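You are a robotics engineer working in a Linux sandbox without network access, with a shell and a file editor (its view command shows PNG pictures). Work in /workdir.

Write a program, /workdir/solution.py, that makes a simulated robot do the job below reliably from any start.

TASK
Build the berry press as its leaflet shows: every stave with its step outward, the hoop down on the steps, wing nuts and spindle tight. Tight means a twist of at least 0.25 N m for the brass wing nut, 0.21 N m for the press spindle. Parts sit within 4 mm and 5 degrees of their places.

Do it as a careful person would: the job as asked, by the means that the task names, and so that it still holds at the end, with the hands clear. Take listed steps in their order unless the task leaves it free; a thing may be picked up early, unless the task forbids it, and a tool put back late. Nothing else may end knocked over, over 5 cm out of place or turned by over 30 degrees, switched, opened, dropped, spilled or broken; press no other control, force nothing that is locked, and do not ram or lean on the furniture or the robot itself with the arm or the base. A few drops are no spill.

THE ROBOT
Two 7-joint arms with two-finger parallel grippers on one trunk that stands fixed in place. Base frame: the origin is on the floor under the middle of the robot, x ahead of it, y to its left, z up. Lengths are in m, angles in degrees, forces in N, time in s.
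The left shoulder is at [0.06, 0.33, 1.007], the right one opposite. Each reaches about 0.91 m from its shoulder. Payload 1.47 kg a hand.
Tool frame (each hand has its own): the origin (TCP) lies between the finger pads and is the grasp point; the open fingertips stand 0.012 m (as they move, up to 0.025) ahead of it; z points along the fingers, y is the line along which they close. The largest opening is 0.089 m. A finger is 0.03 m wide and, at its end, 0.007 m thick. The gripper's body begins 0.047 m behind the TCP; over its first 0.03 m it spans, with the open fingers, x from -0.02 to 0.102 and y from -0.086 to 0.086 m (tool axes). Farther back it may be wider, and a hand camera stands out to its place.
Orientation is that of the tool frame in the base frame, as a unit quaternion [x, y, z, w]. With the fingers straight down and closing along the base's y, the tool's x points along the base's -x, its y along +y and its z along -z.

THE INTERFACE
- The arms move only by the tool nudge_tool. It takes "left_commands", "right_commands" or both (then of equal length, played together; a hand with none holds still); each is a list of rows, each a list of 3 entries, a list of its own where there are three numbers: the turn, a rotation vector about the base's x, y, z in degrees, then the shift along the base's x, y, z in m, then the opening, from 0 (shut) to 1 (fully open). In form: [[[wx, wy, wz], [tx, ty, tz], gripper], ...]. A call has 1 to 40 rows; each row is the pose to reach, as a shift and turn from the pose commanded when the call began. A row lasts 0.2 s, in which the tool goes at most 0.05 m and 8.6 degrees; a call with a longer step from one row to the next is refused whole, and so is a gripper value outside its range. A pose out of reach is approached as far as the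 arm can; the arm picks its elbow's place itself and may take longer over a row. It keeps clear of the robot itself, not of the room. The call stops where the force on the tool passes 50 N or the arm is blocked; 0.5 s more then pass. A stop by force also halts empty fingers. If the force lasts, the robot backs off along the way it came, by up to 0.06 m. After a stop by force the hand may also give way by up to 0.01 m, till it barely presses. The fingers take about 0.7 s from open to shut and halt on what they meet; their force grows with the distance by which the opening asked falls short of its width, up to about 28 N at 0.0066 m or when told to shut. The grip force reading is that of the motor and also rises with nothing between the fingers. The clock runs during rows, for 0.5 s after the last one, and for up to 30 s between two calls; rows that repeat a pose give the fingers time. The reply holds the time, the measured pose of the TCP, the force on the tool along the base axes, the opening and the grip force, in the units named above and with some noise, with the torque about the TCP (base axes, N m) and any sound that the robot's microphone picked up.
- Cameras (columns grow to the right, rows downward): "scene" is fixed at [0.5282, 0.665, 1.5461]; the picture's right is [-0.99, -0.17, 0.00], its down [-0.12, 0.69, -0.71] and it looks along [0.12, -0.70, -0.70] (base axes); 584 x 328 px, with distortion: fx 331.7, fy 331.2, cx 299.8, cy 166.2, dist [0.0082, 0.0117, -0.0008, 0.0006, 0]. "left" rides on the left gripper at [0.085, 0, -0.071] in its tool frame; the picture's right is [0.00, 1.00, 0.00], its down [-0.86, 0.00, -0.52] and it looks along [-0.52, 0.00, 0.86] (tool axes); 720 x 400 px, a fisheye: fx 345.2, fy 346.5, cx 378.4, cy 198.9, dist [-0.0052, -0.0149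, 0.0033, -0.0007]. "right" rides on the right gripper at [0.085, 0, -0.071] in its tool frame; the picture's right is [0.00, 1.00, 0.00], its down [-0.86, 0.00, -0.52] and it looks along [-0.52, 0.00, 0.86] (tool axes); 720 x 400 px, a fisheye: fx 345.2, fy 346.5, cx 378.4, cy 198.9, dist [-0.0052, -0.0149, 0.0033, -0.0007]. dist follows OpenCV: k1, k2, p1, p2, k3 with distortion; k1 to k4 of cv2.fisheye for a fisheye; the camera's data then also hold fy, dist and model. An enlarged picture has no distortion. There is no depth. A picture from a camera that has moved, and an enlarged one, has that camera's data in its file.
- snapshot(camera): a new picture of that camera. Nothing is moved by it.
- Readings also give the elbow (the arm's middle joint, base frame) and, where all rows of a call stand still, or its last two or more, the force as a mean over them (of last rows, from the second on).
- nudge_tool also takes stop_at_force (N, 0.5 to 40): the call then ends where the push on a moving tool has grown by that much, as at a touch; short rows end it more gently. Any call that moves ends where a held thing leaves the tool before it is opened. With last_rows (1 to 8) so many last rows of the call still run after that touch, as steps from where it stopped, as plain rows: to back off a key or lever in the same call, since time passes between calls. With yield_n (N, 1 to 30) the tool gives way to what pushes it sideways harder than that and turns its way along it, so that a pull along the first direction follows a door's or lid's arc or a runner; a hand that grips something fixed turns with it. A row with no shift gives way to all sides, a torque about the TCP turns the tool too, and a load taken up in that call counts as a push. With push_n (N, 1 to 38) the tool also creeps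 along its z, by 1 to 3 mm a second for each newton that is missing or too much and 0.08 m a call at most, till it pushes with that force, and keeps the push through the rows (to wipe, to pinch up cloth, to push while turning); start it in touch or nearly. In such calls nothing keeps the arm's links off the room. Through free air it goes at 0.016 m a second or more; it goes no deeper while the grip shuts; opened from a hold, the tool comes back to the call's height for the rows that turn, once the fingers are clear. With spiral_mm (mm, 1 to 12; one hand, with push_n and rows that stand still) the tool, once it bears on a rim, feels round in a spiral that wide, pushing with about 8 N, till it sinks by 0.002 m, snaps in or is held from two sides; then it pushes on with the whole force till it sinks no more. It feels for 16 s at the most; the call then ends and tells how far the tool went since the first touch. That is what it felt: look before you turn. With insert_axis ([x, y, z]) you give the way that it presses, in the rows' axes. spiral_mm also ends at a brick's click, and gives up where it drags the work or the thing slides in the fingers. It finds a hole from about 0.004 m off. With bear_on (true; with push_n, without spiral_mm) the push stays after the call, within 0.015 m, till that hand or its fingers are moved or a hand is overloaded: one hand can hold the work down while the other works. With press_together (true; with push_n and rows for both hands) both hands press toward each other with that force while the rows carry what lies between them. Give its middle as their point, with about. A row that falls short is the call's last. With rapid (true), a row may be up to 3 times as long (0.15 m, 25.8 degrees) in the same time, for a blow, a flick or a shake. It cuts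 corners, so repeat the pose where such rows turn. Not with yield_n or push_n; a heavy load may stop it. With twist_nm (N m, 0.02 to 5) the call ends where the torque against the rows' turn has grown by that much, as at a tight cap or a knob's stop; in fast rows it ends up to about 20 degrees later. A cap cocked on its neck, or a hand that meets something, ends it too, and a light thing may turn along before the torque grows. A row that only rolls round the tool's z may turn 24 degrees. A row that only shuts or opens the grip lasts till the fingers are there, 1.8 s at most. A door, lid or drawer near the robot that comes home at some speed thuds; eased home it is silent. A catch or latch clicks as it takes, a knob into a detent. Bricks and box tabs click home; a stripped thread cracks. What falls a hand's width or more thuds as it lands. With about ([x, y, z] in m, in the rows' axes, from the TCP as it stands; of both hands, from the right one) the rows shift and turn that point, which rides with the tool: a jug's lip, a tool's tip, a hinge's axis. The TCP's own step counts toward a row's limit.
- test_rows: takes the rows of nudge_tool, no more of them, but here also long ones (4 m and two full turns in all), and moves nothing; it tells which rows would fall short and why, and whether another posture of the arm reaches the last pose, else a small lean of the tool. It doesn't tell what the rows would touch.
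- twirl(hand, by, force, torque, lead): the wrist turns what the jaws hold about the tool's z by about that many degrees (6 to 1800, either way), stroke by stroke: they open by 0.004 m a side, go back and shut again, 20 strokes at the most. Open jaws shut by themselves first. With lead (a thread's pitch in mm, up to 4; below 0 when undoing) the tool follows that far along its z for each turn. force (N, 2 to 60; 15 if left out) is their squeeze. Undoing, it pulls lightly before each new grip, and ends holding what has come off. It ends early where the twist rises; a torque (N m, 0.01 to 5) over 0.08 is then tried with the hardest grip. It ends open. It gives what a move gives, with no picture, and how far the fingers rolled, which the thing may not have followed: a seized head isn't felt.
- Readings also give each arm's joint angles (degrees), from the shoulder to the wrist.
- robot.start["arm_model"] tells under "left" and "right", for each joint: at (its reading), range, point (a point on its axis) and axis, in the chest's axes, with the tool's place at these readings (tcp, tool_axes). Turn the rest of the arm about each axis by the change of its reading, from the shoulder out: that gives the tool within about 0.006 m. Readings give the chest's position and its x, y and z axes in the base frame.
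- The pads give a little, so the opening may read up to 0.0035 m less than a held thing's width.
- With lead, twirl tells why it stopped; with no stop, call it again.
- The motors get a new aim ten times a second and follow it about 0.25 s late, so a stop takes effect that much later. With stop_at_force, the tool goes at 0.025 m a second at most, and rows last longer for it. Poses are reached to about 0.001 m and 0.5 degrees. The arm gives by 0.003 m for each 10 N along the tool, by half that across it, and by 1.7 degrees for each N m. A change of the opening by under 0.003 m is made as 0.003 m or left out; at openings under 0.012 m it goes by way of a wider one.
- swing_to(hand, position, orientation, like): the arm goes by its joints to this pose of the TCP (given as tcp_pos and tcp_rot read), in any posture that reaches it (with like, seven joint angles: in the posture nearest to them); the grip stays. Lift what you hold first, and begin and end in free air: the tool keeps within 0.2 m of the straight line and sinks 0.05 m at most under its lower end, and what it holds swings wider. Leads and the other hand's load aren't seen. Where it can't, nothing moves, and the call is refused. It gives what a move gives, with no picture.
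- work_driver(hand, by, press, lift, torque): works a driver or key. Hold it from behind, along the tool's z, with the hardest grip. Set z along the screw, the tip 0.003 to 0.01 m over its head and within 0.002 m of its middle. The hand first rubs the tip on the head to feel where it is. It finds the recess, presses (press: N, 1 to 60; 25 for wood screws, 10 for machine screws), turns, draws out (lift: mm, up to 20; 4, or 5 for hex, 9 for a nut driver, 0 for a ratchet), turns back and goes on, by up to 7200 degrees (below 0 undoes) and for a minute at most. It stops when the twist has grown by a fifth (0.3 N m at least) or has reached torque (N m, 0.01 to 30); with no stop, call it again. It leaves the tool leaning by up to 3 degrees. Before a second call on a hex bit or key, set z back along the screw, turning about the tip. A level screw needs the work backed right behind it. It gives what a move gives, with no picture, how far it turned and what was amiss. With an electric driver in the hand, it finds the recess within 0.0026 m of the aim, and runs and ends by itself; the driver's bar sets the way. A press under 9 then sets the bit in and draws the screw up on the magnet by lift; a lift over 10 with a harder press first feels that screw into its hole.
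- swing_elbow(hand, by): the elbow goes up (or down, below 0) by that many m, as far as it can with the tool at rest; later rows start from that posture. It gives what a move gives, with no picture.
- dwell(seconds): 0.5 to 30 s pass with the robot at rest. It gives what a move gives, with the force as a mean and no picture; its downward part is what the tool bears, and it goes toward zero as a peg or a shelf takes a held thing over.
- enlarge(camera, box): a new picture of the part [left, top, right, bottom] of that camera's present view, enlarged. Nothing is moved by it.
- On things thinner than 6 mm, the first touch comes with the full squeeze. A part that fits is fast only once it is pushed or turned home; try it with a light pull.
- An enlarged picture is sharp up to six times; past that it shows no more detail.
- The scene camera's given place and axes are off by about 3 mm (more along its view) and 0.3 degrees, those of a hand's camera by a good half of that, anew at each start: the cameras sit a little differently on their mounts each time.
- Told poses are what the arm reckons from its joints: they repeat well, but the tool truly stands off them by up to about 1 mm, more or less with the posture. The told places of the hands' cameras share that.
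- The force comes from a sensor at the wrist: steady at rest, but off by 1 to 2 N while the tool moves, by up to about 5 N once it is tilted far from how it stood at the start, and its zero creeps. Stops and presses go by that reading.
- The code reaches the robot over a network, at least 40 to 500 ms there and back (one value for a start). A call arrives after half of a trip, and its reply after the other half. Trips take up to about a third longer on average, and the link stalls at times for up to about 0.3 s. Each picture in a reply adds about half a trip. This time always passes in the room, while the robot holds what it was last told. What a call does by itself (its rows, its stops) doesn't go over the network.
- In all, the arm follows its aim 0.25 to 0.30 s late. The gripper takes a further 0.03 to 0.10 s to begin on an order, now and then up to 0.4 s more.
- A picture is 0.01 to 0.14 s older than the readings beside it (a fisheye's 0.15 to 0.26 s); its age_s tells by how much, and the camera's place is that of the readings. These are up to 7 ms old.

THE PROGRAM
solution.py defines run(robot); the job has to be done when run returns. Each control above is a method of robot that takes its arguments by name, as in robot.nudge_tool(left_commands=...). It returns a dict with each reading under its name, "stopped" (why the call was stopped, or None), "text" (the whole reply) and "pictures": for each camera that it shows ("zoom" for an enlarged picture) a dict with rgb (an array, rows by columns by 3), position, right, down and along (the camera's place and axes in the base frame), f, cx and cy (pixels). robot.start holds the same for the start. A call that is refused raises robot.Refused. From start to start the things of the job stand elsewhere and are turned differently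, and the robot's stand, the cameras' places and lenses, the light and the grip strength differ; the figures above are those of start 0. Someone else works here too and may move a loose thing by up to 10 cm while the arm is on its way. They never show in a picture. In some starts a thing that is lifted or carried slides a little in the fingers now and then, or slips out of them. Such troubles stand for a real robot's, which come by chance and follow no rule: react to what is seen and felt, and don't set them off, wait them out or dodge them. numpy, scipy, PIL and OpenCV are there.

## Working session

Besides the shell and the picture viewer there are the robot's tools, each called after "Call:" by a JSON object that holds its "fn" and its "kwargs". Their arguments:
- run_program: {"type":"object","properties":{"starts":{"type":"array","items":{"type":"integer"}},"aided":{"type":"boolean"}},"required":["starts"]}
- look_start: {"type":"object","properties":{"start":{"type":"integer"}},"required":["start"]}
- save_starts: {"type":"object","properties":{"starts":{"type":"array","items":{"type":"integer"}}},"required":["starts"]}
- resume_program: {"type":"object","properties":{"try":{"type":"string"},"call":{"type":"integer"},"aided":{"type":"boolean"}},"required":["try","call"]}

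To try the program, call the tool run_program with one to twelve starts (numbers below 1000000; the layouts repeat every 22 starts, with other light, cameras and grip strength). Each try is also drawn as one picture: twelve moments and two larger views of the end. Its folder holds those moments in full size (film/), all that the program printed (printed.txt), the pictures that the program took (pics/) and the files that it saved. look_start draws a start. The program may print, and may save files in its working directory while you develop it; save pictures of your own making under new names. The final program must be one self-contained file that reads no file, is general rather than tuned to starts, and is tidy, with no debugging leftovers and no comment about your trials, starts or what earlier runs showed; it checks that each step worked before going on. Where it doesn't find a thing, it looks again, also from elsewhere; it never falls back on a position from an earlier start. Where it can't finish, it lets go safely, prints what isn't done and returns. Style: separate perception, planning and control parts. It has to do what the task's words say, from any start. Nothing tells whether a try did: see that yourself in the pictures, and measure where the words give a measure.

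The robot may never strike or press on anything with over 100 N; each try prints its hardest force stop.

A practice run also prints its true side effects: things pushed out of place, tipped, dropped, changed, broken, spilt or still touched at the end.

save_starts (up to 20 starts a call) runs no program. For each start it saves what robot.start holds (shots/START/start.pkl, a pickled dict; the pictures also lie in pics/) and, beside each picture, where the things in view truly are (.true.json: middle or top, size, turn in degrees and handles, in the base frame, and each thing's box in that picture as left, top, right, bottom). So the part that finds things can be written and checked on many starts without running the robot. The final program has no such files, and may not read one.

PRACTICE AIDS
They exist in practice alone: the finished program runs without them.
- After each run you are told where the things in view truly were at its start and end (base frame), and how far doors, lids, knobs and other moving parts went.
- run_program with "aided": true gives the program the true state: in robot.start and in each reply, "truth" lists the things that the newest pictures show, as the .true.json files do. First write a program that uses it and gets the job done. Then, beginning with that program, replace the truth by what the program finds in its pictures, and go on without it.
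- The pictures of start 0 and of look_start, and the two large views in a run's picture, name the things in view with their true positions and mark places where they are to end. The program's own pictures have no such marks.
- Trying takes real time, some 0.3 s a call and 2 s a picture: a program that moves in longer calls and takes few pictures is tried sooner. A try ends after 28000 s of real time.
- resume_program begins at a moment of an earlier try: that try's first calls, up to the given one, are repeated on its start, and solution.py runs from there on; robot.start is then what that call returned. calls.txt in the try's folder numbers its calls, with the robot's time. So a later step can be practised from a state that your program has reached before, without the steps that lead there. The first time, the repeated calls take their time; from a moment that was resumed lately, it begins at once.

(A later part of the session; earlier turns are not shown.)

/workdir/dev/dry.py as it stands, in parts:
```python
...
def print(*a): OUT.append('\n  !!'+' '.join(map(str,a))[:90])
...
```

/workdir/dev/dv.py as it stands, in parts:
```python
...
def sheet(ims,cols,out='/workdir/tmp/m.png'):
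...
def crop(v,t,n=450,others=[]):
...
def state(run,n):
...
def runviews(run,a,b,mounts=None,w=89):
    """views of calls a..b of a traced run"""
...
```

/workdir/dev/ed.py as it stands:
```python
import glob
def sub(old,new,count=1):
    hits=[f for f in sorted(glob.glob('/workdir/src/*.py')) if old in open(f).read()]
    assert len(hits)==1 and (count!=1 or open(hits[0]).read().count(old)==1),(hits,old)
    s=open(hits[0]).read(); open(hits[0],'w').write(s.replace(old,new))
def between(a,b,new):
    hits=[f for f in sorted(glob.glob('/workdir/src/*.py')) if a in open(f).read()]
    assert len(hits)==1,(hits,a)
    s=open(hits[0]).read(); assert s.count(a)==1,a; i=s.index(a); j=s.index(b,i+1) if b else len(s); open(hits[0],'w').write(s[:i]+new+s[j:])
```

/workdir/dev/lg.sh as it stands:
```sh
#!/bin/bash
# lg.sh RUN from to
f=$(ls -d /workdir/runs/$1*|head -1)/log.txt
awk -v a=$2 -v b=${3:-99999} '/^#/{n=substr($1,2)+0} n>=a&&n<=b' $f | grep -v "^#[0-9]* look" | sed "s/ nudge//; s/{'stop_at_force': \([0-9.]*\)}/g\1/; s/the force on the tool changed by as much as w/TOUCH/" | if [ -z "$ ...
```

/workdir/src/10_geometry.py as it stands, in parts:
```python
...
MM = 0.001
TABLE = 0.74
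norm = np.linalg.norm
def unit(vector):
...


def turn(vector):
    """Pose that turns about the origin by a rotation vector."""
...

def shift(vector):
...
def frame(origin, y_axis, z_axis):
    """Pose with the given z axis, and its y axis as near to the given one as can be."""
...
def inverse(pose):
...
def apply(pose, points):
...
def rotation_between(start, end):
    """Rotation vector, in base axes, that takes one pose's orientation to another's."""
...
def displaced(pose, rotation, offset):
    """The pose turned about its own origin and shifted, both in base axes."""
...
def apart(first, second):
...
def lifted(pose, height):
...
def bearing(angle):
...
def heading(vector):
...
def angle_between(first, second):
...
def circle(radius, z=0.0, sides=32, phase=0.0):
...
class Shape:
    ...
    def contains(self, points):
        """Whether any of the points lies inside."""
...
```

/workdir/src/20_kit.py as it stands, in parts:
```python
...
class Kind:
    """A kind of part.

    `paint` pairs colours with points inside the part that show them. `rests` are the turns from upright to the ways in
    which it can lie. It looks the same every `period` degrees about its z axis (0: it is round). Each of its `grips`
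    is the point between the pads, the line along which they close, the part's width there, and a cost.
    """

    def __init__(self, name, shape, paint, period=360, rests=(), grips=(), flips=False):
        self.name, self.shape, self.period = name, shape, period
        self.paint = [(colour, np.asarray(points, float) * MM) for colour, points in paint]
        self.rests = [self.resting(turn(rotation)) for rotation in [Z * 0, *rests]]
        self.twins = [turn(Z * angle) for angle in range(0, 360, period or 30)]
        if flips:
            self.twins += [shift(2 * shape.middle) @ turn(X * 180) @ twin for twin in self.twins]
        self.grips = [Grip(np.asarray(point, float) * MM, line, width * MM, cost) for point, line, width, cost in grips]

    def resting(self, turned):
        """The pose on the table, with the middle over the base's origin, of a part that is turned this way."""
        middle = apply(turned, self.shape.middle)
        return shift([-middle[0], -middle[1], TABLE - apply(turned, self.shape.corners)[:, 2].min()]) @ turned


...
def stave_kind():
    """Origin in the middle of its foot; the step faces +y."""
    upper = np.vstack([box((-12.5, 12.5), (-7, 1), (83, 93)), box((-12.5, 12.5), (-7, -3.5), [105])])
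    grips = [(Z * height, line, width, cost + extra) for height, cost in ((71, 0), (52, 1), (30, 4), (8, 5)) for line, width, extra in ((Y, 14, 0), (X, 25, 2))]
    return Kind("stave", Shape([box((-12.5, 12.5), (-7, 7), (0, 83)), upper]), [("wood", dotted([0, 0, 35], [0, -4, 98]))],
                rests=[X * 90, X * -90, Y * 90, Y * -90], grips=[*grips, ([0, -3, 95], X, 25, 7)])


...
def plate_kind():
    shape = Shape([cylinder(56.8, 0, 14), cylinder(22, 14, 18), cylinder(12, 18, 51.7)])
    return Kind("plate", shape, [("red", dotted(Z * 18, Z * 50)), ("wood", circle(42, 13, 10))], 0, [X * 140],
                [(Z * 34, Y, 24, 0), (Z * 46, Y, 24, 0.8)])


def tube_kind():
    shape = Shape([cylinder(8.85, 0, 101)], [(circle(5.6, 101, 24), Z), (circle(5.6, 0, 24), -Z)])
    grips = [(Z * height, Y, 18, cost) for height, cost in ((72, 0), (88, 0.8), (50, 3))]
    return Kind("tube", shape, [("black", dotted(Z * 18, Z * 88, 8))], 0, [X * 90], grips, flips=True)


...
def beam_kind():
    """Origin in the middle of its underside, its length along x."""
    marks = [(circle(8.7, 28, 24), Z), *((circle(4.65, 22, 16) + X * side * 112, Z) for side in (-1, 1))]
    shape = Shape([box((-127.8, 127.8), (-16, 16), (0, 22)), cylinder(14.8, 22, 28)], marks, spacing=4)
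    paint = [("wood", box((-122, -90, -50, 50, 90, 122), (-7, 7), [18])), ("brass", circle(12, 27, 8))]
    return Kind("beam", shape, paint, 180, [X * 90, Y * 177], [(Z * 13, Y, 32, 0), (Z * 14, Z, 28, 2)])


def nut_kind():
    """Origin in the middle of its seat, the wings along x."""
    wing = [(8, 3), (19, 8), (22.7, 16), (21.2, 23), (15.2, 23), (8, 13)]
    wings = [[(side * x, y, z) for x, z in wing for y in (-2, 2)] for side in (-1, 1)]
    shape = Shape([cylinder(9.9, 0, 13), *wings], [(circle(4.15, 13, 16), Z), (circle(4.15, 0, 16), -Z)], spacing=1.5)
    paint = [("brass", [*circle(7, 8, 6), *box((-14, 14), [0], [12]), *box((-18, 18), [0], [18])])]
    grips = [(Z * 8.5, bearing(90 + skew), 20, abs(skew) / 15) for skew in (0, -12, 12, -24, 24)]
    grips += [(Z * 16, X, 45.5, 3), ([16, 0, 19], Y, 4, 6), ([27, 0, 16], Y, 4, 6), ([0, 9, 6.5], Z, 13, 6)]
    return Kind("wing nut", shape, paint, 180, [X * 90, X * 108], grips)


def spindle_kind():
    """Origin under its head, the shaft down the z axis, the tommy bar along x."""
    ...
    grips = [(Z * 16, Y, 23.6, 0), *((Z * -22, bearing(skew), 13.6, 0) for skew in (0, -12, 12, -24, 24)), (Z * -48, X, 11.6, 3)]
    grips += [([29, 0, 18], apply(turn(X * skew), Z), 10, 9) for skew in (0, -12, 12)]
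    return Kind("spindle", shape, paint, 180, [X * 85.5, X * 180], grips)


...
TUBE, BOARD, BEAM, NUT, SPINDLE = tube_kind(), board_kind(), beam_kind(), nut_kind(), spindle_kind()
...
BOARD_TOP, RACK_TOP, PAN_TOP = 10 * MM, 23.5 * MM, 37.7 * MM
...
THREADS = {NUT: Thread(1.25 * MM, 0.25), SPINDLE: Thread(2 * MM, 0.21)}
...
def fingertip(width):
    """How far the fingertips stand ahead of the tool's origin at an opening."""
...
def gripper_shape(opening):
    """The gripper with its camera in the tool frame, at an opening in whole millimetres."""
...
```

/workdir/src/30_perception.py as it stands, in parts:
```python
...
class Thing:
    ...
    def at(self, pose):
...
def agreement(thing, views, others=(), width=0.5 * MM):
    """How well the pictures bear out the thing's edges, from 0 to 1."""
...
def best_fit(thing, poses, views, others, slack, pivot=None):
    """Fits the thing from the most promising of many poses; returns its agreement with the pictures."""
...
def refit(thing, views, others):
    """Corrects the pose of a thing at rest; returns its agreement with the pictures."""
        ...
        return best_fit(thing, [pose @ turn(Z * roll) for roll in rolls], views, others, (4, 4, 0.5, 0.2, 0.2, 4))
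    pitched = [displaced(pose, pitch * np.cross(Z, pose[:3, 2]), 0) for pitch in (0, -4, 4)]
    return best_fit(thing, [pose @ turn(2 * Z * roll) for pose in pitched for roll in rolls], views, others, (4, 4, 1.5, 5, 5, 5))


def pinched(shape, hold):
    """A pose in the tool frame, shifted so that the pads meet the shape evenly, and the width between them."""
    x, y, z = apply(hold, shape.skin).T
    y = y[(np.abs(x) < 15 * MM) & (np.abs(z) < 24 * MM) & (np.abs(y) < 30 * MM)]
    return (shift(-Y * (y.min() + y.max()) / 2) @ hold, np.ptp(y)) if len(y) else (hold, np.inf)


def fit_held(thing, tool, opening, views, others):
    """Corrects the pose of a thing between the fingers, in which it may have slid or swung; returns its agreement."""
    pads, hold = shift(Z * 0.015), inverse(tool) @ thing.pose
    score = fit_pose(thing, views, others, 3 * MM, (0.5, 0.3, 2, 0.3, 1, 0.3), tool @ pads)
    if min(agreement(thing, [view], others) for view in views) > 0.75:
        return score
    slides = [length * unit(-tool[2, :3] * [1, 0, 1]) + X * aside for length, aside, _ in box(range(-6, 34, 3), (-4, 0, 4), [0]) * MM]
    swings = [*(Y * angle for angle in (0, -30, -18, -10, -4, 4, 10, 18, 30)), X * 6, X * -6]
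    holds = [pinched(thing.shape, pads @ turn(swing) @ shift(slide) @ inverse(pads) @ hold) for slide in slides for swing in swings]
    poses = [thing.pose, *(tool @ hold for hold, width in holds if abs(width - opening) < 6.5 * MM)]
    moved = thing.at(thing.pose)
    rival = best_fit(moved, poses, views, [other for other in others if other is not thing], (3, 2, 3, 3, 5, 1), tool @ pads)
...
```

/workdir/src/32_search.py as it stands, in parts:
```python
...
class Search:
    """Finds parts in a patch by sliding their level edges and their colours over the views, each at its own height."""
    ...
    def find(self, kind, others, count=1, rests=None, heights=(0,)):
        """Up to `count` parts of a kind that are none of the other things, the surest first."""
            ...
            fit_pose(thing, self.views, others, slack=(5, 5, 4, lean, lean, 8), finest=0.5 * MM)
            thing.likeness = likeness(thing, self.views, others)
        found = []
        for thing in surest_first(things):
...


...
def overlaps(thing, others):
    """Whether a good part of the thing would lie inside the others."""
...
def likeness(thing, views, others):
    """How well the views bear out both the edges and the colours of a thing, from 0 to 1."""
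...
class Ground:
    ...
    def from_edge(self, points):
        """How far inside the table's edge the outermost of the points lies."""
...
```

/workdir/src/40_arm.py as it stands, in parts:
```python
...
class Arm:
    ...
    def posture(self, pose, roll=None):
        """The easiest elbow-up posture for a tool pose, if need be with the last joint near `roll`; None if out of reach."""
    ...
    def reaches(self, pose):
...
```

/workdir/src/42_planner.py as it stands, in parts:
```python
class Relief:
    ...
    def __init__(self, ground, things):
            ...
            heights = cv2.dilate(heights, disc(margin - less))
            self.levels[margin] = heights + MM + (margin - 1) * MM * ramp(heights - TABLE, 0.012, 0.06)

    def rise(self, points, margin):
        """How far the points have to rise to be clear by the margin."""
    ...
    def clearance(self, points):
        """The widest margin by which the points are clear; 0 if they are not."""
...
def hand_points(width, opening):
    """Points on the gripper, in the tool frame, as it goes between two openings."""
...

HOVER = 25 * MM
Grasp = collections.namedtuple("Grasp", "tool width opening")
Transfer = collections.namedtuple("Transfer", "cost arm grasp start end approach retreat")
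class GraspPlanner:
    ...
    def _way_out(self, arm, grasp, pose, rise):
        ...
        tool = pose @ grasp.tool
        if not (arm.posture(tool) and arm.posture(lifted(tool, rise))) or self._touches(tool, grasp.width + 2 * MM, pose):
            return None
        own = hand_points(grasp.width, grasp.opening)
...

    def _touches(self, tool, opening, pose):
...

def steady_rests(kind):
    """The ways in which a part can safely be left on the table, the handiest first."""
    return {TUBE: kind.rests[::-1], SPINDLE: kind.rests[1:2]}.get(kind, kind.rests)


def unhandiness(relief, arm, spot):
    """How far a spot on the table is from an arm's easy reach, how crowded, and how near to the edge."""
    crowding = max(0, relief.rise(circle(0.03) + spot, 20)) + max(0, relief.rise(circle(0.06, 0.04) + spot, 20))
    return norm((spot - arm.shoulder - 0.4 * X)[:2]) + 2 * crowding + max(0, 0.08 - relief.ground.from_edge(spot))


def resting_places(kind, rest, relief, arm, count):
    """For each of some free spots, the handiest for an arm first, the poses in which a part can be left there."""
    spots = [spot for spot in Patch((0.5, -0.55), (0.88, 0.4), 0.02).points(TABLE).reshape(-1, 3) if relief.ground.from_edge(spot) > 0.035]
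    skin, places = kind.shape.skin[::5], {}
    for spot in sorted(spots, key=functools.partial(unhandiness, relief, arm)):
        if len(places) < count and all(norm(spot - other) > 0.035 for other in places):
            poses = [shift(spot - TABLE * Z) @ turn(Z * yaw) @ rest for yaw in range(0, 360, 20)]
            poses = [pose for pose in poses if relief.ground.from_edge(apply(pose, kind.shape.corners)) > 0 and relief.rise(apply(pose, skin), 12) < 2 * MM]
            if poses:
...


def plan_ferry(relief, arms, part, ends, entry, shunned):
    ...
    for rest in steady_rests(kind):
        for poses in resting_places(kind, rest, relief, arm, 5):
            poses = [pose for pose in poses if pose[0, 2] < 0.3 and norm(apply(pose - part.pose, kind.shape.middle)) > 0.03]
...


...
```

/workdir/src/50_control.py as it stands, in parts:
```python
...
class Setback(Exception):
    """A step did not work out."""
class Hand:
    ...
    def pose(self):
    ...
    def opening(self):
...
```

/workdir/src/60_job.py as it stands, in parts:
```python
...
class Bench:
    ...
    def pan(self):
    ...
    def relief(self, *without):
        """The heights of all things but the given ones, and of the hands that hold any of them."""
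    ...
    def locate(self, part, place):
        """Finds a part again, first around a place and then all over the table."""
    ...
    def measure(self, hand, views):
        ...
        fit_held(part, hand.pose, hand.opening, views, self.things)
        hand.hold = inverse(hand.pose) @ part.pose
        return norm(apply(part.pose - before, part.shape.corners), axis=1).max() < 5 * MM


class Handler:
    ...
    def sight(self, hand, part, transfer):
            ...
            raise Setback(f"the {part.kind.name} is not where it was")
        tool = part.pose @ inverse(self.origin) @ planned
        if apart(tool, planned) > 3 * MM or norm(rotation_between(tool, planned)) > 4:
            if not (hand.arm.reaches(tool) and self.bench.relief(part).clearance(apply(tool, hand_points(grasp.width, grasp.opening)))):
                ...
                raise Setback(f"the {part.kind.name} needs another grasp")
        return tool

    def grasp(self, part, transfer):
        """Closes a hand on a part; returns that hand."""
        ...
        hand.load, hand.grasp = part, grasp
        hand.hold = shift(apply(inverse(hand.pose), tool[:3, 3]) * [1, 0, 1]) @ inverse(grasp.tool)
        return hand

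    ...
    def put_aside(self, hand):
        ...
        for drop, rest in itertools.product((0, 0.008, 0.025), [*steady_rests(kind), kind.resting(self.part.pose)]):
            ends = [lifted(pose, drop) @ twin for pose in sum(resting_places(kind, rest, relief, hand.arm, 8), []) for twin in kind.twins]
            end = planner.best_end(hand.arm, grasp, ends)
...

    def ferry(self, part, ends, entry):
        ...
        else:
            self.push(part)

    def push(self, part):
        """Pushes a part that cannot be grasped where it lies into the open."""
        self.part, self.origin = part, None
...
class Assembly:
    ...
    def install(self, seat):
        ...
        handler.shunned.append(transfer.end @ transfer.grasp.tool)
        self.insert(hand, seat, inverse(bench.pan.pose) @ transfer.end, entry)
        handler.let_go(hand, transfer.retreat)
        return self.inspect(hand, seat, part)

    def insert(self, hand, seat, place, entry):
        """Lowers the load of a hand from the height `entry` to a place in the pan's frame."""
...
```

```bash
cd /workdir && f(){ echo "== $1"; W=150 dev/lg.sh $1 $2 $3 | grep -v "align\|register" | grep "PRINT\|refit\|TRACK\|held\|g7\|g4\|left the"; }; f 022_start75 466 503; f 022_start77 468 518; f 022_start67 478 525; f 022_start79 466 502; f 022_start68 458 470; f 022_start81 415 448
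```

```text
== 022_start75
    refit spindle (902.3 -308.8 751.8 y-143.2 t86.4) moved 3.6 0.3 0.1 rot -11.5 14.3 0.4 score 0.83  
!! PRINT 470 Setback: the spindle needs another grasp.
    refit spindle (901.1 -310.4 753.1 y-143.6 t85.2) moved -0.8 -1.2 0.7 rot 15.6 -19.3 -0.5 score 0.79  
!! PRINT 473 Setback: the spindle needs another grasp.
    refit spindle (900.9 -310.3 752.7 y-143.0 t85.2) moved -0.2 0.1 -0.4 rot -4.5 6.0 0.6 score 0.84  
!! PRINT 475 Setback: the arm does not reach that far.
    TRACK spindle * (900.6 -310.2 752.0 y-141.2 t86.8) moved 0.4 0.8 -0.4 like 0.58 
    refit spindle (900.8 -309.8 752.4 y-143.1 t85.6) moved -0.6 -0.1 -0.1 rot 0.4 1.3 -1.9 score 0.89  
#483 t1208 r 14 g7 (861.9 -318.5 772.5 y-156.5 t37.2) F -0.6 0.0 0.3 w24.0 j7 122  
    held spindle (535.7 -453.5 798.8 y-83.5 t89.7) moved 3.8 -0.3 24.1 rot 28.5 -1.1 -4.0 score 0.67  
#490 t1223 r 11 g4 (521.4 -490.6 790.6 y-89.8 t11.5) F -0.4 0.7 -1.0 w10.8 j7 64  TOUCH
    refit spindle (533.2 -455.9 771.5 y-84.3 t82.1) moved 0.4 -0.5 -2.2 rot 22.0 6.7 -2.5 score 0.30  
!! PRINT 494 Setback: the spindle is not where it was.
    TRACK spindle * (532.5 -468.3 751.3 y-85.6 t86.1) moved 0.2 -15.6 -20.4 like 0.67 
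    refit spindle (533.1 -468.1 752.0 y-85.0 t86.1) moved 0.7 0.3 0.8 rot -4.8 -0.3 0.6 score 0.72  
#502 t1267 r 14 g7 (550.9 -465.6 770.0 y4.6 t11.7) F -0.4 0.1 0.0 w27.6 j7 -13  
== 022_start77
    refit spindle (873.4 -313.4 750.8 y-29.1 t84.7) moved 1.0 -2.0 -2.1 rot -4.6 -6.7 -1.9 score 0.60  
!! PRINT 472 Setback: the spindle needs another grasp.
    refit spindle (873.0 -313.9 751.7 y-27.5 t86.0) moved 0.2 -0.8 1.4 rot 2.7 7.3 1.9 score 0.82  
!! PRINT 475 Setback: the spindle needs another grasp.
    refit spindle (874.2 -314.1 752.5 y-25.3 t83.7) moved 1.7 -0.5 -0.3 rot 3.4 1.7 1.5 score 0.74  
!! PRINT 478 Setback: the arm does not reach that far.
    TRACK spindle * (873.0 -313.1 751.5 y-29.5 t87.3) moved -0.8 1.2 0.5 like 0.52 
    refit spindle (873.0 -314.3 751.7 y-27.5 t86.0) moved 0.8 -1.6 -0.5 rot 1.3 -0.4 1.7 score 0.79  
#486 t1269 r 14 g7 (852.9 -285.5 783.3 y157.4 t22.5) F 0.0 -0.6 -0.6 w24.1 j7 -141  
#490 t1282 r 14  (523.0 -395.7 827.2 y-74.5 t37.2) F 0.3 -0.5 -0.5 w0.0 j7 37  the held thing left the tool; the commanded p
!! PRINT 490 Setback: the spindle slipped out of the fingers.
    TRACK spindle * (511.4 -314.5 754.4 y-86.3 t82.8) moved -318.6 24.9 0.6 like 0.55 
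    refit spindle (511.7 -316.8 755.6 y-79.7 t78.6) moved -0.1 -2.2 -0.8 rot -25.3 2.7 4.6 score 0.55  
!! PRINT 496 Setback: the spindle needs another grasp.
    refit spindle (512.1 -316.3 761.3 y-77.2 t83.3) moved 0.8 0.4 8.0 rot -24.0 -6.0 3.5 score 0.55  
!! PRINT 498 Setback: the spindle needs another grasp.
    refit spindle (512.7 -318.1 762.6 y-79.8 t82.4) moved 0.6 -1.6 0.9 rot 13.7 1.6 -1.3 score 0.51  
#502 t1336 r 14 g7 (499.8 -331.7 797.4 y-79.4 t35.6) F -0.3 -0.9 -0.2 w23.7 j7 124  
!! PRINT 505 Setback: the fingers did not get round the spindle.
    TRACK spindle * (512.2 -314.9 752.2 y-86.7 t85.0) moved 0.2 1.2 -8.2 like 0.60 
    refit spindle (511.5 -316.6 751.3 y-86.7 t83.6) moved -0.8 -1.9 -1.6 rot -1.4 1.4 -0.2 score 0.71  
#514 t1382 l 14 g7 (527.3 -313.0 771.3 y9.1 t39.2) F 0.1 0.7 0.8 w27.9 j7 98  TOUCH
== 022_start67
    refit spindle (834.2 -417.5 754.8 y170.3 t83.5) moved 3.6 -0.5 -1.3 rot -2.0 1.1 -0.3 score 0.60  
#484 t1249 r 14 g7 (856.7 -441.3 772.9 y-11.9 t23.0) F 0.1 0.3 0.1 w24.0 j7 -4  
#486 t1252 r 6  (856.5 -441.5 812.3 y-11.9 t23.0) F -0.3 0.2 -0.3 w0.0 j7 -3  the held thing left the tool; the commanded p
!! PRINT 486 Setback: the spindle slipped out of the fingers.
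    TRACK spindle * (848.9 -419.3 751.6 y-12.8 t86.5) moved 19.9 -2.4 -9.5 like 0.55 
    refit spindle (848.7 -420.8 752.8 y-12.7 t84.3) moved 0.5 -1.8 0.1 rot -5.6 -13.6 -0.3 score 0.69  
#494 t1290 r 14 g7 (860.7 -440.0 780.0 y-8.5 t47.6) F 1.6 0.5 1.4 w23.7 j7 18  
    held spindle (528.0 -418.0 760.8 y-97.4 t84.6) moved -3.9 -12.7 -17.4 rot -30.1 6.3 2.2 score 0.35  
#501 t1306 r 11 g4 (510.9 -429.4 789.7 y-100.1 t3.5) F -0.4 0.2 -1.7 w10.8 j7 67  TOUCH
    refit spindle (531.2 -405.4 762.4 y-101.8 t89.9) moved -0.6 -1.4 1.8 rot -23.3 0.0 -0.8 score 0.45  
!! PRINT 505 Setback: the spindle is not where it was.
    TRACK spindle * (530.8 -404.1 758.4 y-98.9 t85.7) moved -0.9 1.0 -4.4 like 0.48 
    refit spindle (530.0 -406.7 757.1 y-98.9 t83.4) moved -0.8 -2.5 -2.4 rot 6.1 1.3 -0.4 score 0.47  
!! PRINT 511 Setback: the spindle is not where it was.
    TRACK spindle * (532.2 -404.8 753.7 y-100.4 t84.3) moved 1.3 -0.9 -5.4 like 0.55 
    refit spindle (531.9 -406.0 752.2 y-100.0 t86.5) moved -0.3 -1.3 -0.4 rot -7.6 -0.9 0.3 score 0.74  
!! PRINT 517 Setback: the spindle needs another grasp.
    refit spindle (531.6 -406.3 752.0 y-99.9 t87.4) moved -0.2 -0.2 0.3 rot -1.4 -0.6 0.2 score 0.68  
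#521 t1391 r 14 g7 (549.3 -407.2 771.1 y-7.1 t28.1) F 1.6 0.7 1.8 w20.7 j7 10  
== 022_start79
!! PRINT 469 Setback: there is no way to take the spindle.
    TRACK spindle * (849.3 -327.0 757.5 y132.3 t85.0) moved 1.5 -1.3 5.5 like 0.46 
    TRACK spindle * (849.8 -328.7 753.1 y138.0 t87.6) moved 0.2 -1.3 -3.0 like 0.56 
    refit spindle (850.5 -327.5 752.0 y137.1 t85.0) moved 0.8 0.9 -2.5 rot -3.5 0.0 -0.3 score 0.62  
#495 t1136 r 14 g7 (860.9 -315.6 771.1 y47.9 t40.2) F -1.2 -0.6 2.3 w28.1 j7 -52  
    held spindle (615.8 22.3 1003.5 y-142.9 t1.4) moved 2.2 -1.4 -1.7 rot 0.6 0.8 -0.3 score 0.87 0.82 0.91 
== 022_start68
    refit spindle (556.8 -335.3 763.5 y-21.8 t85.7) moved 1.3 0.0 2.1 rot 10.1 23.2 -2.8 score 0.40  
!! PRINT 462 Setback: the spindle is not where it was.
    TRACK spindle * (561.4 -334.3 765.0 y-22.4 t84.5) moved 4.4 1.4 3.0 like 0.65 
    refit spindle (561.9 -334.4 765.5 y-20.8 t86.3) moved 0.7 -0.1 1.4 rot 1.7 -0.7 -0.3 score 0.85  
#470 t1129 r 14 g7 (575.7 -317.5 785.5 y70.6 t21.2) F -0.3 -1.6 1.1 w20.7 j7 -81  
== 022_start81
    TRACK spindle  (521.3 -370.1 759.2 y62.2 t84.6) moved 1.5 0.1 5.1 like 0.60 
    TRACK wing nut * (808.4 -403.5 748.7 y-59.3 t87.9) moved 70.7 50.5 -8.8 like 0.64 
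    refit wing nut (808.4 -402.6 750.0 y-56.5 t88.6) moved 0.3 0.5 1.4 rot 12.8 8.9 2.9 score 0.99  
!! PRINT 417 Setback: the wing nut needs another grasp.
    refit wing nut (808.8 -402.7 749.9 y-56.7 t89.2) moved 0.4 -0.1 0.1 rot 0.2 0.9 0.0 score 0.93  
!! PRINT 420 Setback: the arm does not reach that far.
    TRACK spindle  (521.2 -368.7 753.9 y62.6 t83.6) moved -0.4 0.9 -5.8 like 0.68 
    TRACK wing nut * (808.3 -403.4 749.7 y-55.9 t87.7) moved -0.1 -0.8 -0.4 like 0.85 
    refit wing nut (808.7 -402.7 750.4 y-57.3 t89.3) moved 0.3 0.8 1.2 rot -1.5 2.6 -0.4 score 0.94  
!! PRINT 426 Setback: the arm does not reach that far.
    TRACK wing nut * (808.3 -403.3 749.4 y-56.1 t85.5) moved -0.2 0.3 -0.7 like 0.86 
    refit wing nut (808.7 -402.6 750.5 y-56.9 t86.5) moved 0.4 0.7 1.3 rot -5.2 -2.1 -0.5 score 0.99  
!! PRINT 432 Setback: the wing nut needs another grasp.
    refit wing nut (808.6 -402.0 750.3 y-57.9 t87.7) moved -0.0 0.5 1.0 rot 2.5 8.5 0.8 score 0.94  
!! PRINT 435 Setback: the wing nut needs another grasp.
!! PRINT 435 Setback: there is no way to take the wing nut.
    TRACK wing nut * (808.2 -403.4 750.0 y-56.0 t87.0) moved -0.3 -1.4 -1.4 like 0.84 
    refit wing nut (808.8 -402.0 750.8 y-56.4 t90.0) moved 0.6 1.3 1.5 rot -0.9 3.0 0.5 score 0.99  
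!! PRINT 441 Setback: the arm does not reach that far.
    TRACK wing nut * (808.4 -403.0 750.2 y-55.4 t85.4) moved 0.2 0.4 -0.1 like 0.85 
    refit wing nut (808.4 -402.7 750.3 y-56.7 t87.2) moved -0.1 0.4 0.5 rot -6.1 -1.7 -0.8 score 0.98  
!! PRINT 447 Setback: the wing nut needs another grasp.
!! PRINT 447 Stopped, because the wing nut needs another grasp. Not done: wing nut 2, spindle.
```

```bash
cd /workdir && ls runs/022_start77/o4[79]*refit* runs/022_start75/o47*refit* runs/022_start68/o46*refit* runs/022_start67/o48*refit* runs/022_start79/o49*refit*; python - <<'EOF'
import cv2,numpy as np,glob
fs=['77/o472','77/o475','77/o496','77/o498','75/o470','75/o473','68/o462','67/o482','79/o493']
ims=[]
for f in fs:
    g=glob.glob(f'/workdir/runs/022_start{f}_refit.jpg')
    im=cv2.resize(cv2.imread(g[0]),(450,450)) if g else np.zeros((450,450,3),np.uint8); cv2.putText(im,f,(5,20),0,.7,(0,0,255),2); ims.append(im)
cv2.imwrite('/workdir/tmp/m.png',np.vstack([np.hstack(ims[i:i+3]) for i in (0,3,6)]))
EOF
```

```text
runs/022_start67/o482_refit.jpg
runs/022_start68/o462_refit.jpg
runs/022_start68/o468_refit.jpg
runs/022_start75/o470_refit.jpg
runs/022_start75/o473_refit.jpg
runs/022_start75/o475_refit.jpg
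runs/022_start77/o472_refit.jpg
runs/022_start77/o475_refit.jpg
runs/022_start77/o478_refit.jpg
runs/022_start77/o496_refit.jpg
runs/022_start77/o498_refit.jpg
runs/022_start79/o493_refit.jpg
```

View /workdir/tmp/m.png

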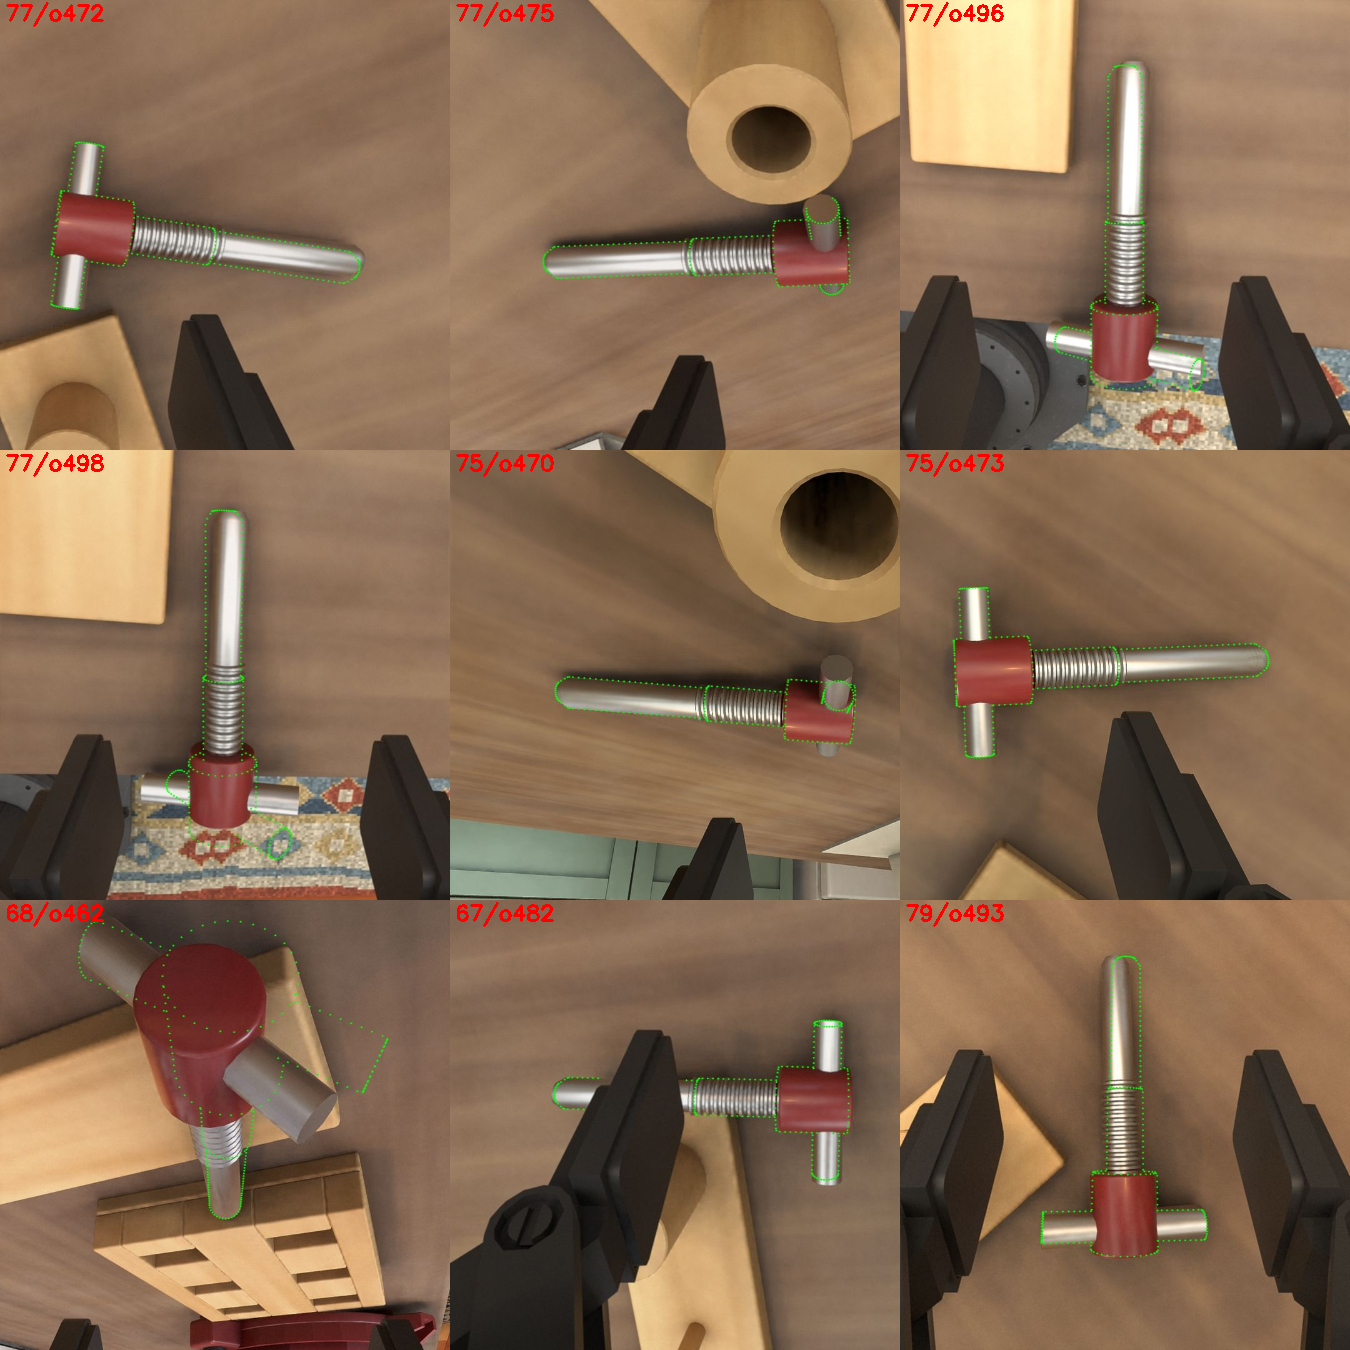

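```bash
cd /workdir && cat > tmp/t3.py <<'EOF'
exec(open('/workdir/dev/dv.py').read())
import pickle
np.set_printoptions(precision=3,suppress=True)
for run,kind in (('022_start66',NUT),('022_start81',NUT),('022_start75',SPINDLE),('022_start77',SPINDLE),('022_start67',SPINDLE)):
    last=None
    for f in sorted(glob.glob(f'runs/{run}/s*.pkl')):
        n=int(f[-7:-4])
        if n<410: continue
        for t in state(run,n)[0]:
            if t.kind is kind and t.pose[2,2]<.9 and (last is None or not np.allclose(last,t.pose)):
                last=t.pose; print(run[-2:],n,'roll %.1f pitch %.1f z %.1f low %.1f'%(*np.degrees(np.arcsin(t.pose[2,[0,2]])),t.pose[2,3]*1000-740,apply(t.pose,t.shape.corners)[:,2].min()*1000-740),end=' | ')
    print()
th,g,_=state('022_start66',468); nut=[t for t in th if t.kind is NUT and t.pose[2,2]<.9][0]
vs=runviews('022_start66',466,468)
th2,g,_=state('022_start81',447); nut2=[t for t in th2 if t.kind is NUT and t.pose[2,2]<.9][0]
sheet([crop(v,nut,400) for v in vs]+[crop(v,nut2,400) for v in runviews('022_start81',447,447)]+[cv2.resize(vs[0].rgb[:,:,::-1],(400,400))],4)
EOF
python tmp/t3.py
```

```text
66 422 roll 8.1 pitch 0.8 z 9.5 low -0.4 | 66 425 roll 18.7 pitch 0.1 z 9.2 low -0.7 | 66 439 roll 23.7 pitch -2.6 z 10.3 low -1.4 | 66 458 roll -19.4 pitch -2.6 z 9.4 low -1.1 | 66 464 roll -13.5 pitch -2.2 z 49.6 low 39.2 | 66 468 roll -4.3 pitch -20.2 z 13.3 low -0.4 | 
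81 417 roll -18.3 pitch -1.4 z 10.0 low -0.2 | 81 420 roll -19.0 pitch -0.8 z 9.9 low -0.1 | 81 426 roll -18.8 pitch 0.7 z 10.4 low 0.5 | 81 432 roll -13.6 pitch -3.5 z 10.5 low -0.2 | 81 435 roll -20.3 pitch 2.3 z 10.3 low 0.4 | 81 441 roll -18.1 pitch 0.0 z 10.8 low 1.0 | 81 447 roll -13.4 pitch -2.8 z 10.3 low -0.2 | 
75 418 roll 0.8 pitch 4.5 z 12.1 low 0.1 | 75 470 roll 19.1 pitch 3.6 z 11.8 low -1.3 | 75 473 roll -5.7 pitch 4.8 z 13.1 low 0.7 | 75 475 roll 1.7 pitch 4.8 z 12.7 low 0.3 | 75 494 roll -22.5 pitch 7.9 z 31.5 low 14.7 | 
77 412 roll -15.3 pitch 6.0 z 13.3 low -0.8 | 77 472 roll -7.2 pitch 5.3 z 10.8 low -2.2 | 77 475 roll -14.9 pitch 4.0 z 11.7 low -0.1 | 77 478 roll -17.9 pitch 6.3 z 12.5 low -2.0 | 77 490 roll 0.0 pitch 4.4 z 64.6 low 52.6 | 77 496 roll 30.6 pitch 11.4 z 15.6 low -5.8 | 77 498 roll 55.3 pitch 6.7 z 21.3 low -3.3 | 77 505 roll 41.6 pitch 7.6 z 22.6 low 2.0 | 
67 432 roll -0.3 pitch -8.6 z 15.1 low -0.4 | 67 486 roll -0.4 pitch -6.6 z 54.2 low 39.6 | 67 505 roll 22.8 pitch -0.1 z 22.4 low 6.5 | 67 511 roll 4.9 pitch 6.6 z 17.1 low 2.2 | 67 517 roll 3.9 pitch 3.5 z 12.2 low 0.4 | 
```

View /workdir/tmp/m.png

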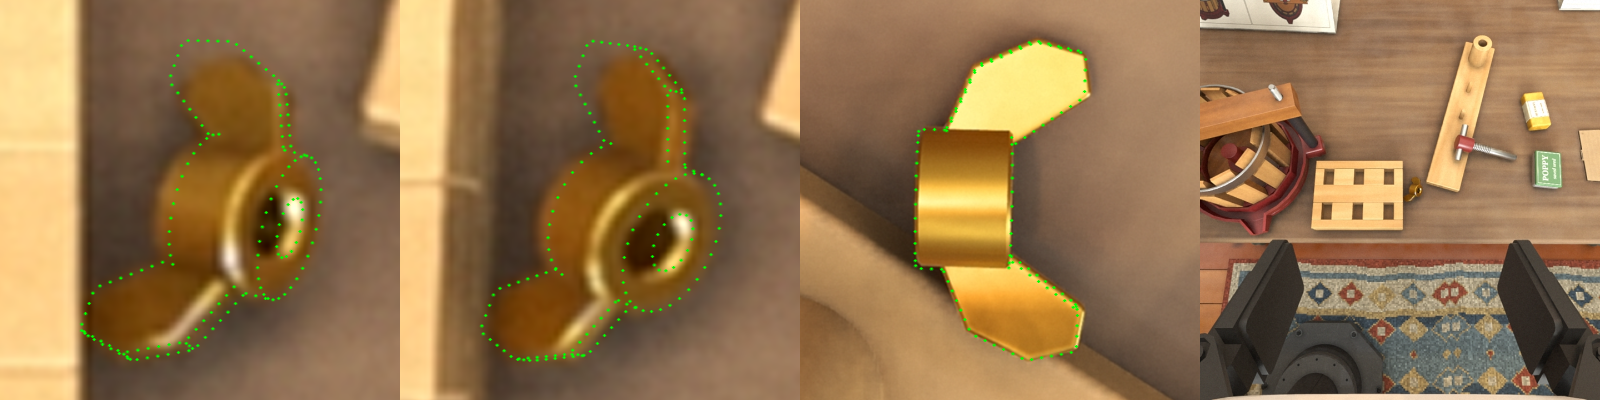

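```bash
cd /workdir && cp -r src tmp/src_022 && cat > tmp/e6.py <<'EOF'
import sys; sys.path.insert(0,'/workdir/dev')
from ed import *
sub('''`rests` are the turns from upright to the ways in
    which it can lie.''','''`rests` are the pitch and roll of the other ways
    in which it can lie.''')
sub('[self.resting(turn(rotation)) for rotation in [Z * 0, *rests]]','[self.resting(turn(X * pitch) @ turn(Z * roll)) for pitch, roll in [(0, 0), *rests]]')
sub('rests=[X * 90, X * -90, Y * 90, Y * -90]','rests=[(90, roll) for roll in (0, 180, 90, -90)]')
sub('0, [X * 140],','0, [(140, 0)],')
sub('0, [X * 90], grips, flips','0, [(90, 0)], grips, flips')
sub('[X * 90, Y * 177]','[(90, 0), (177, 90)]')
sub('[X * 90, X * 108]','[(90, 19.5), (90, -19.5), (128, 0)]')
sub('[X * 85.5, X * 180]','[*((85.5, roll) for roll in (0, -8, 8, -16, 16)), (180, 0)]')
sub('''    grips += [(Z * 16, X, 45.5, 3), ([16, 0, 19], Y, 4, 6), ([27, 0, 16], Y, 4, 6), ([0, 9, 6.5], Z, 13, 6)]
''','''    grips += [(Z * 16, X, 45.5, 3), *((Z * 16, bearing(skew), 44, 5) for skew in (-19.5, 19.5))]
    grips += [([16, 0, 19], Y, 4, 6), ([27, 0, 16], Y, 4, 6)]
''')
sub('''    grips += [([29, 0, 18], apply(turn(X * skew), Z), 10, 9) for skew in (0, -12, 12)]
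''','''    grips += [(bearing(angle) * 12.5 + Z * 12.7, Z, 25.5, 7) for angle in range(45, 136, 15)]
''')
sub('heights + MM + (margin - 1) * MM * ramp','heights + 0.5 * MM + (margin - 0.5) * MM * ramp')
# settling
between('''    pitched = [displaced(pose, pitch''','''def pinched''','''    pitched = [displaced(pose, pitch * np.cross(Z, pose[:3, 2]), 0) for pitch in (0, -4, 4)]
    best_fit(thing, [pose @ turn(2 * Z * roll) for pose in pitched for roll in rolls], views, others, (4, 4, 1.5, 5, 5, 5))
    return settle(thing, views, others)


def settle(thing, views, others):
    """Lays a thing on the table or the board in one of its rests, if that fits about as well; returns its agreement."""
    score, pivot, poses = agreement(thing, views, others), shift(thing.middle), []
    sight = min((view.eye - thing.middle for view in views), key=norm)
    for rest, twin in itertools.product(thing.kind.rests, thing.kind.twins):
        up = thing.pose[:3, :3] @ (rest @ twin)[2, :3]
        pose = pivot @ turn(unit(np.cross(up, Z)) * angle_between(up, Z)) @ inverse(pivot) @ thing.pose
        gaps = apply(pose, thing.shape.corners)[:, 2].min() - TABLE - np.array([0, BOARD_TOP])
        poses += [shift(-sight / sight[2] * gap) @ pose for gap in gaps if up[2] > 0.6 and abs(gap) < 12 * MM]
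    laid, others = thing.at(thing.pose), [other for other in others if other is not thing]
    rival = best_fit(laid, poses, views, others, (4, 4, 0.1, 0.1, 0.1, 4)) if poses else 0
    if rival > 0.85 * score and not overlaps(laid, others):
        thing.pose = laid.pose
    return max(score, rival)


''')
sub('''            thing.likeness = likeness(thing, self.views, others)
        found = []''','''            if lean > 1:
                settle(thing, self.views, others)
            thing.likeness = likeness(thing, self.views, others)
        found = []''')
# both pads bear
sub('''        if not (arm.posture(tool) and arm.posture(lifted(tool, rise))) or self._touches(tool, grasp.width + 2 * MM, pose):
''','''        if not (arm.posture(tool) and arm.posture(lifted(tool, rise)) and is_sound(self.kind.shape, inverse(grasp.tool), grasp.width)):
''')
sub('''HOVER = 25 * MM
''','''def is_sound(shape, hold, width):
    """Whether both pads, and nothing else of the hand, meet a part at an opening."""
    points = apply(hold, shape.skin)
    x, y, z = points.T
    y = y[(np.abs(x) < 14 * MM) & (z < fingertip(width) - 1.5 * MM) & (np.abs(y) < width / 2 + 2 * MM)]
    return len(y) > 0 and np.ptp(y) > width - 2.5 * MM and not gripper_shape(round(width / MM) + 2).contains(points)


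HOVER = 25 * MM
''')
between('''def steady_rests(kind):''','''def resting_places(''','''def steady_rests(kind):
    """The ways in which a part can safely be left on the table, the handiest first. A wing nut rights itself from a slant."""
    slanted = [NUT.resting(turn(X * pitch)) for pitch in (0, 25, 90, 128)]
    return {TUBE: kind.rests[::-1], SPINDLE: kind.rests[1:2], NUT: slanted}.get(kind, kind.rests)


def unhandiness(relief, arm, spot):
    """How far a spot on the table is from an arm's easy reach, how crowded, and how near to the edge."""
    crowding = max(0, relief.rise(circle(0.03) + spot, 20)) + max(0, relief.rise(circle(0.06, 0.04) + spot, 20))
    return max(0.58, norm((spot - arm.shoulder)[:2])) + 2 * crowding + 2 * max(0, 0.1 - relief.ground.from_edge(spot))


''')
sub('''def resting_places(kind, rest, relief, arm, count):
    """For each of some free spots, the handiest for an arm first,''','''def resting_places(part, rest, relief, arm, count):
    """For each of some free spots, the nearest and handiest first,''')
sub('skin, places = kind.shape.skin[::5], {}','skin, places = part.shape.skin[::5], {}')
sub('sorted(spots, key=functools.partial(unhandiness, relief, arm))','sorted(spots, key=lambda spot: unhandiness(relief, arm, spot) + 0.4 * norm(spot - part.middle))')
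sub('relief.ground.from_edge(apply(pose, kind.shape.corners))','relief.ground.from_edge(apply(pose, part.shape.corners))')
sub('resting_places(kind, rest, relief, arm, 5)','resting_places(part, rest, relief, arm, 5)')
sub('resting_places(kind, rest, relief, hand.arm, 8)','resting_places(self.part, rest, relief, hand.arm, 8)')
between('''        tool = part.pose @ inverse(self.origin) @ planned
''','''        return tool
''','''        change, pads = part.pose @ inverse(self.origin), apply(planned, Z * 0.015)
        tool = shift(apply(change, pads)) @ turn(Z * (heading((change @ planned)[:3, 1]) - heading(planned[:3, 1]))) @ shift(-pads) @ planned
        if apart(tool, planned) > 3 * MM or norm(rotation_between(self.origin, part.pose)) > 4:
            room = self.bench.relief(part).clearance(apply(tool, hand_points(grasp.width, grasp.opening)))
            if not (room and hand.arm.reaches(tool) and is_sound(part.shape, inverse(tool) @ part.pose, grasp.width)):
                self.part = None
                raise Setback(f"the {part.kind.name} needs another grasp")
        part.pose = change @ transfer.start
''')
sub('* [1, 0, 1]) @ inverse(grasp.tool)','* [1, 0, 1]) @ inverse(tool) @ part.pose')
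sub('''        self.insert(hand, seat, inverse(bench.pan.pose) @ transfer.end, entry)
''','''        end = frame(transfer.end[:3, 3], (handler.shunned[-1] @ hand.hold)[:3, 1], Z) if seat.kind in THREADS else transfer.end
        self.insert(hand, seat, inverse(bench.pan.pose) @ end, entry)
''')
sub('''            self.push(part)

''','''            self.push(part)
        self.bench.locate(part, part.middle)

''')
sub('''@ part.pose
        self.bench.locate(part, part.middle)
''','''@ part.pose
''')
EOF
python tmp/e6.py; cat > tmp/t4.py <<'EOF'
exec(open('/workdir/dev/dv.py').read())
ims=[]
def d(t): return 'roll %.1f pitch %.1f low %.1f'%(*np.degrees(np.arcsin(t.pose[2,[0,2]])),apply(t.pose,t.shape.corners)[:,2].min()*1000-740)
for s,n,kind in [(77,472,SPINDLE),(77,475,SPINDLE),(77,496,SPINDLE),(77,498,SPINDLE),(75,470,SPINDLE),(75,473,SPINDLE),(67,482,SPINDLE),(67,511,SPINDLE),(81,447,NUT),(81,432,NUT),(66,458,NUT),(66,439,NUT)]:
    run=f'022_start{s}'; k=max(int(f[-7:-4]) for f in glob.glob(f'runs/{run}/s*.pkl') if int(f[-7:-4])<=n)
    th,g,_=state(run,k); t=[t for t in th if t.kind is kind and t.pose[2,2]<.9][0]; v=runviews(run,n,n); t0=time.time()
    sc=refit(t,v,th); print(s,n,'%.2f'%sc,d(t),'%.1fs'%(time.time()-t0)); ims.append(crop(v[0],t,330))
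th,g,_=state('022_start66',468); nut=[t for t in th if t.kind is NUT and t.pose[2,2]<.9][0]; th.remove(nut)
vs=runviews('022_start66',466,468); t0=time.time(); t=Search(vs,nut.middle-.27,nut.middle+.27,g).find(NUT,th,heights=[0,BOARD_TOP,RACK_TOP,PAN_TOP])[0]; print(t.likeness,d(t),time.time()-t0)
sheet(ims+[crop(v,t,330) for v in vs],5)
EOF
OMP_NUM_THREADS=1 python tmp/t4.py
```

```text
77 472 0.69 roll -15.9 pitch 4.5 low -0.0 0.4s
77 475 0.83 roll -15.9 pitch 4.5 low 0.0 0.4s
77 496 0.67 roll 8.0 pitch 4.5 low 0.0 0.4s
77 498 0.54 roll 54.1 pitch 10.6 low 1.8 0.3s
75 470 0.88 roll 0.0 pitch 4.5 low 0.0 0.3s
75 473 0.79 roll -0.0 pitch 4.5 low -0.0 0.3s
67 482 0.60 roll 0.3 pitch -6.5 low 0.2 0.3s
67 511 0.62 roll 0.0 pitch 4.5 low -0.0 0.3s
81 447 0.99 roll -19.5 pitch -0.0 low -0.0 0.2s
81 432 0.99 roll -19.5 pitch -0.0 low -0.0 0.2s
66 458 0.94 roll -19.5 pitch 0.0 low -0.0 0.3s
66 439 0.47 roll 19.5 pitch 0.0 low 10.0 0.3s
0.7542368341369979 roll 0.0 pitch -38.0 low -0.0 3.0750279426574707
```

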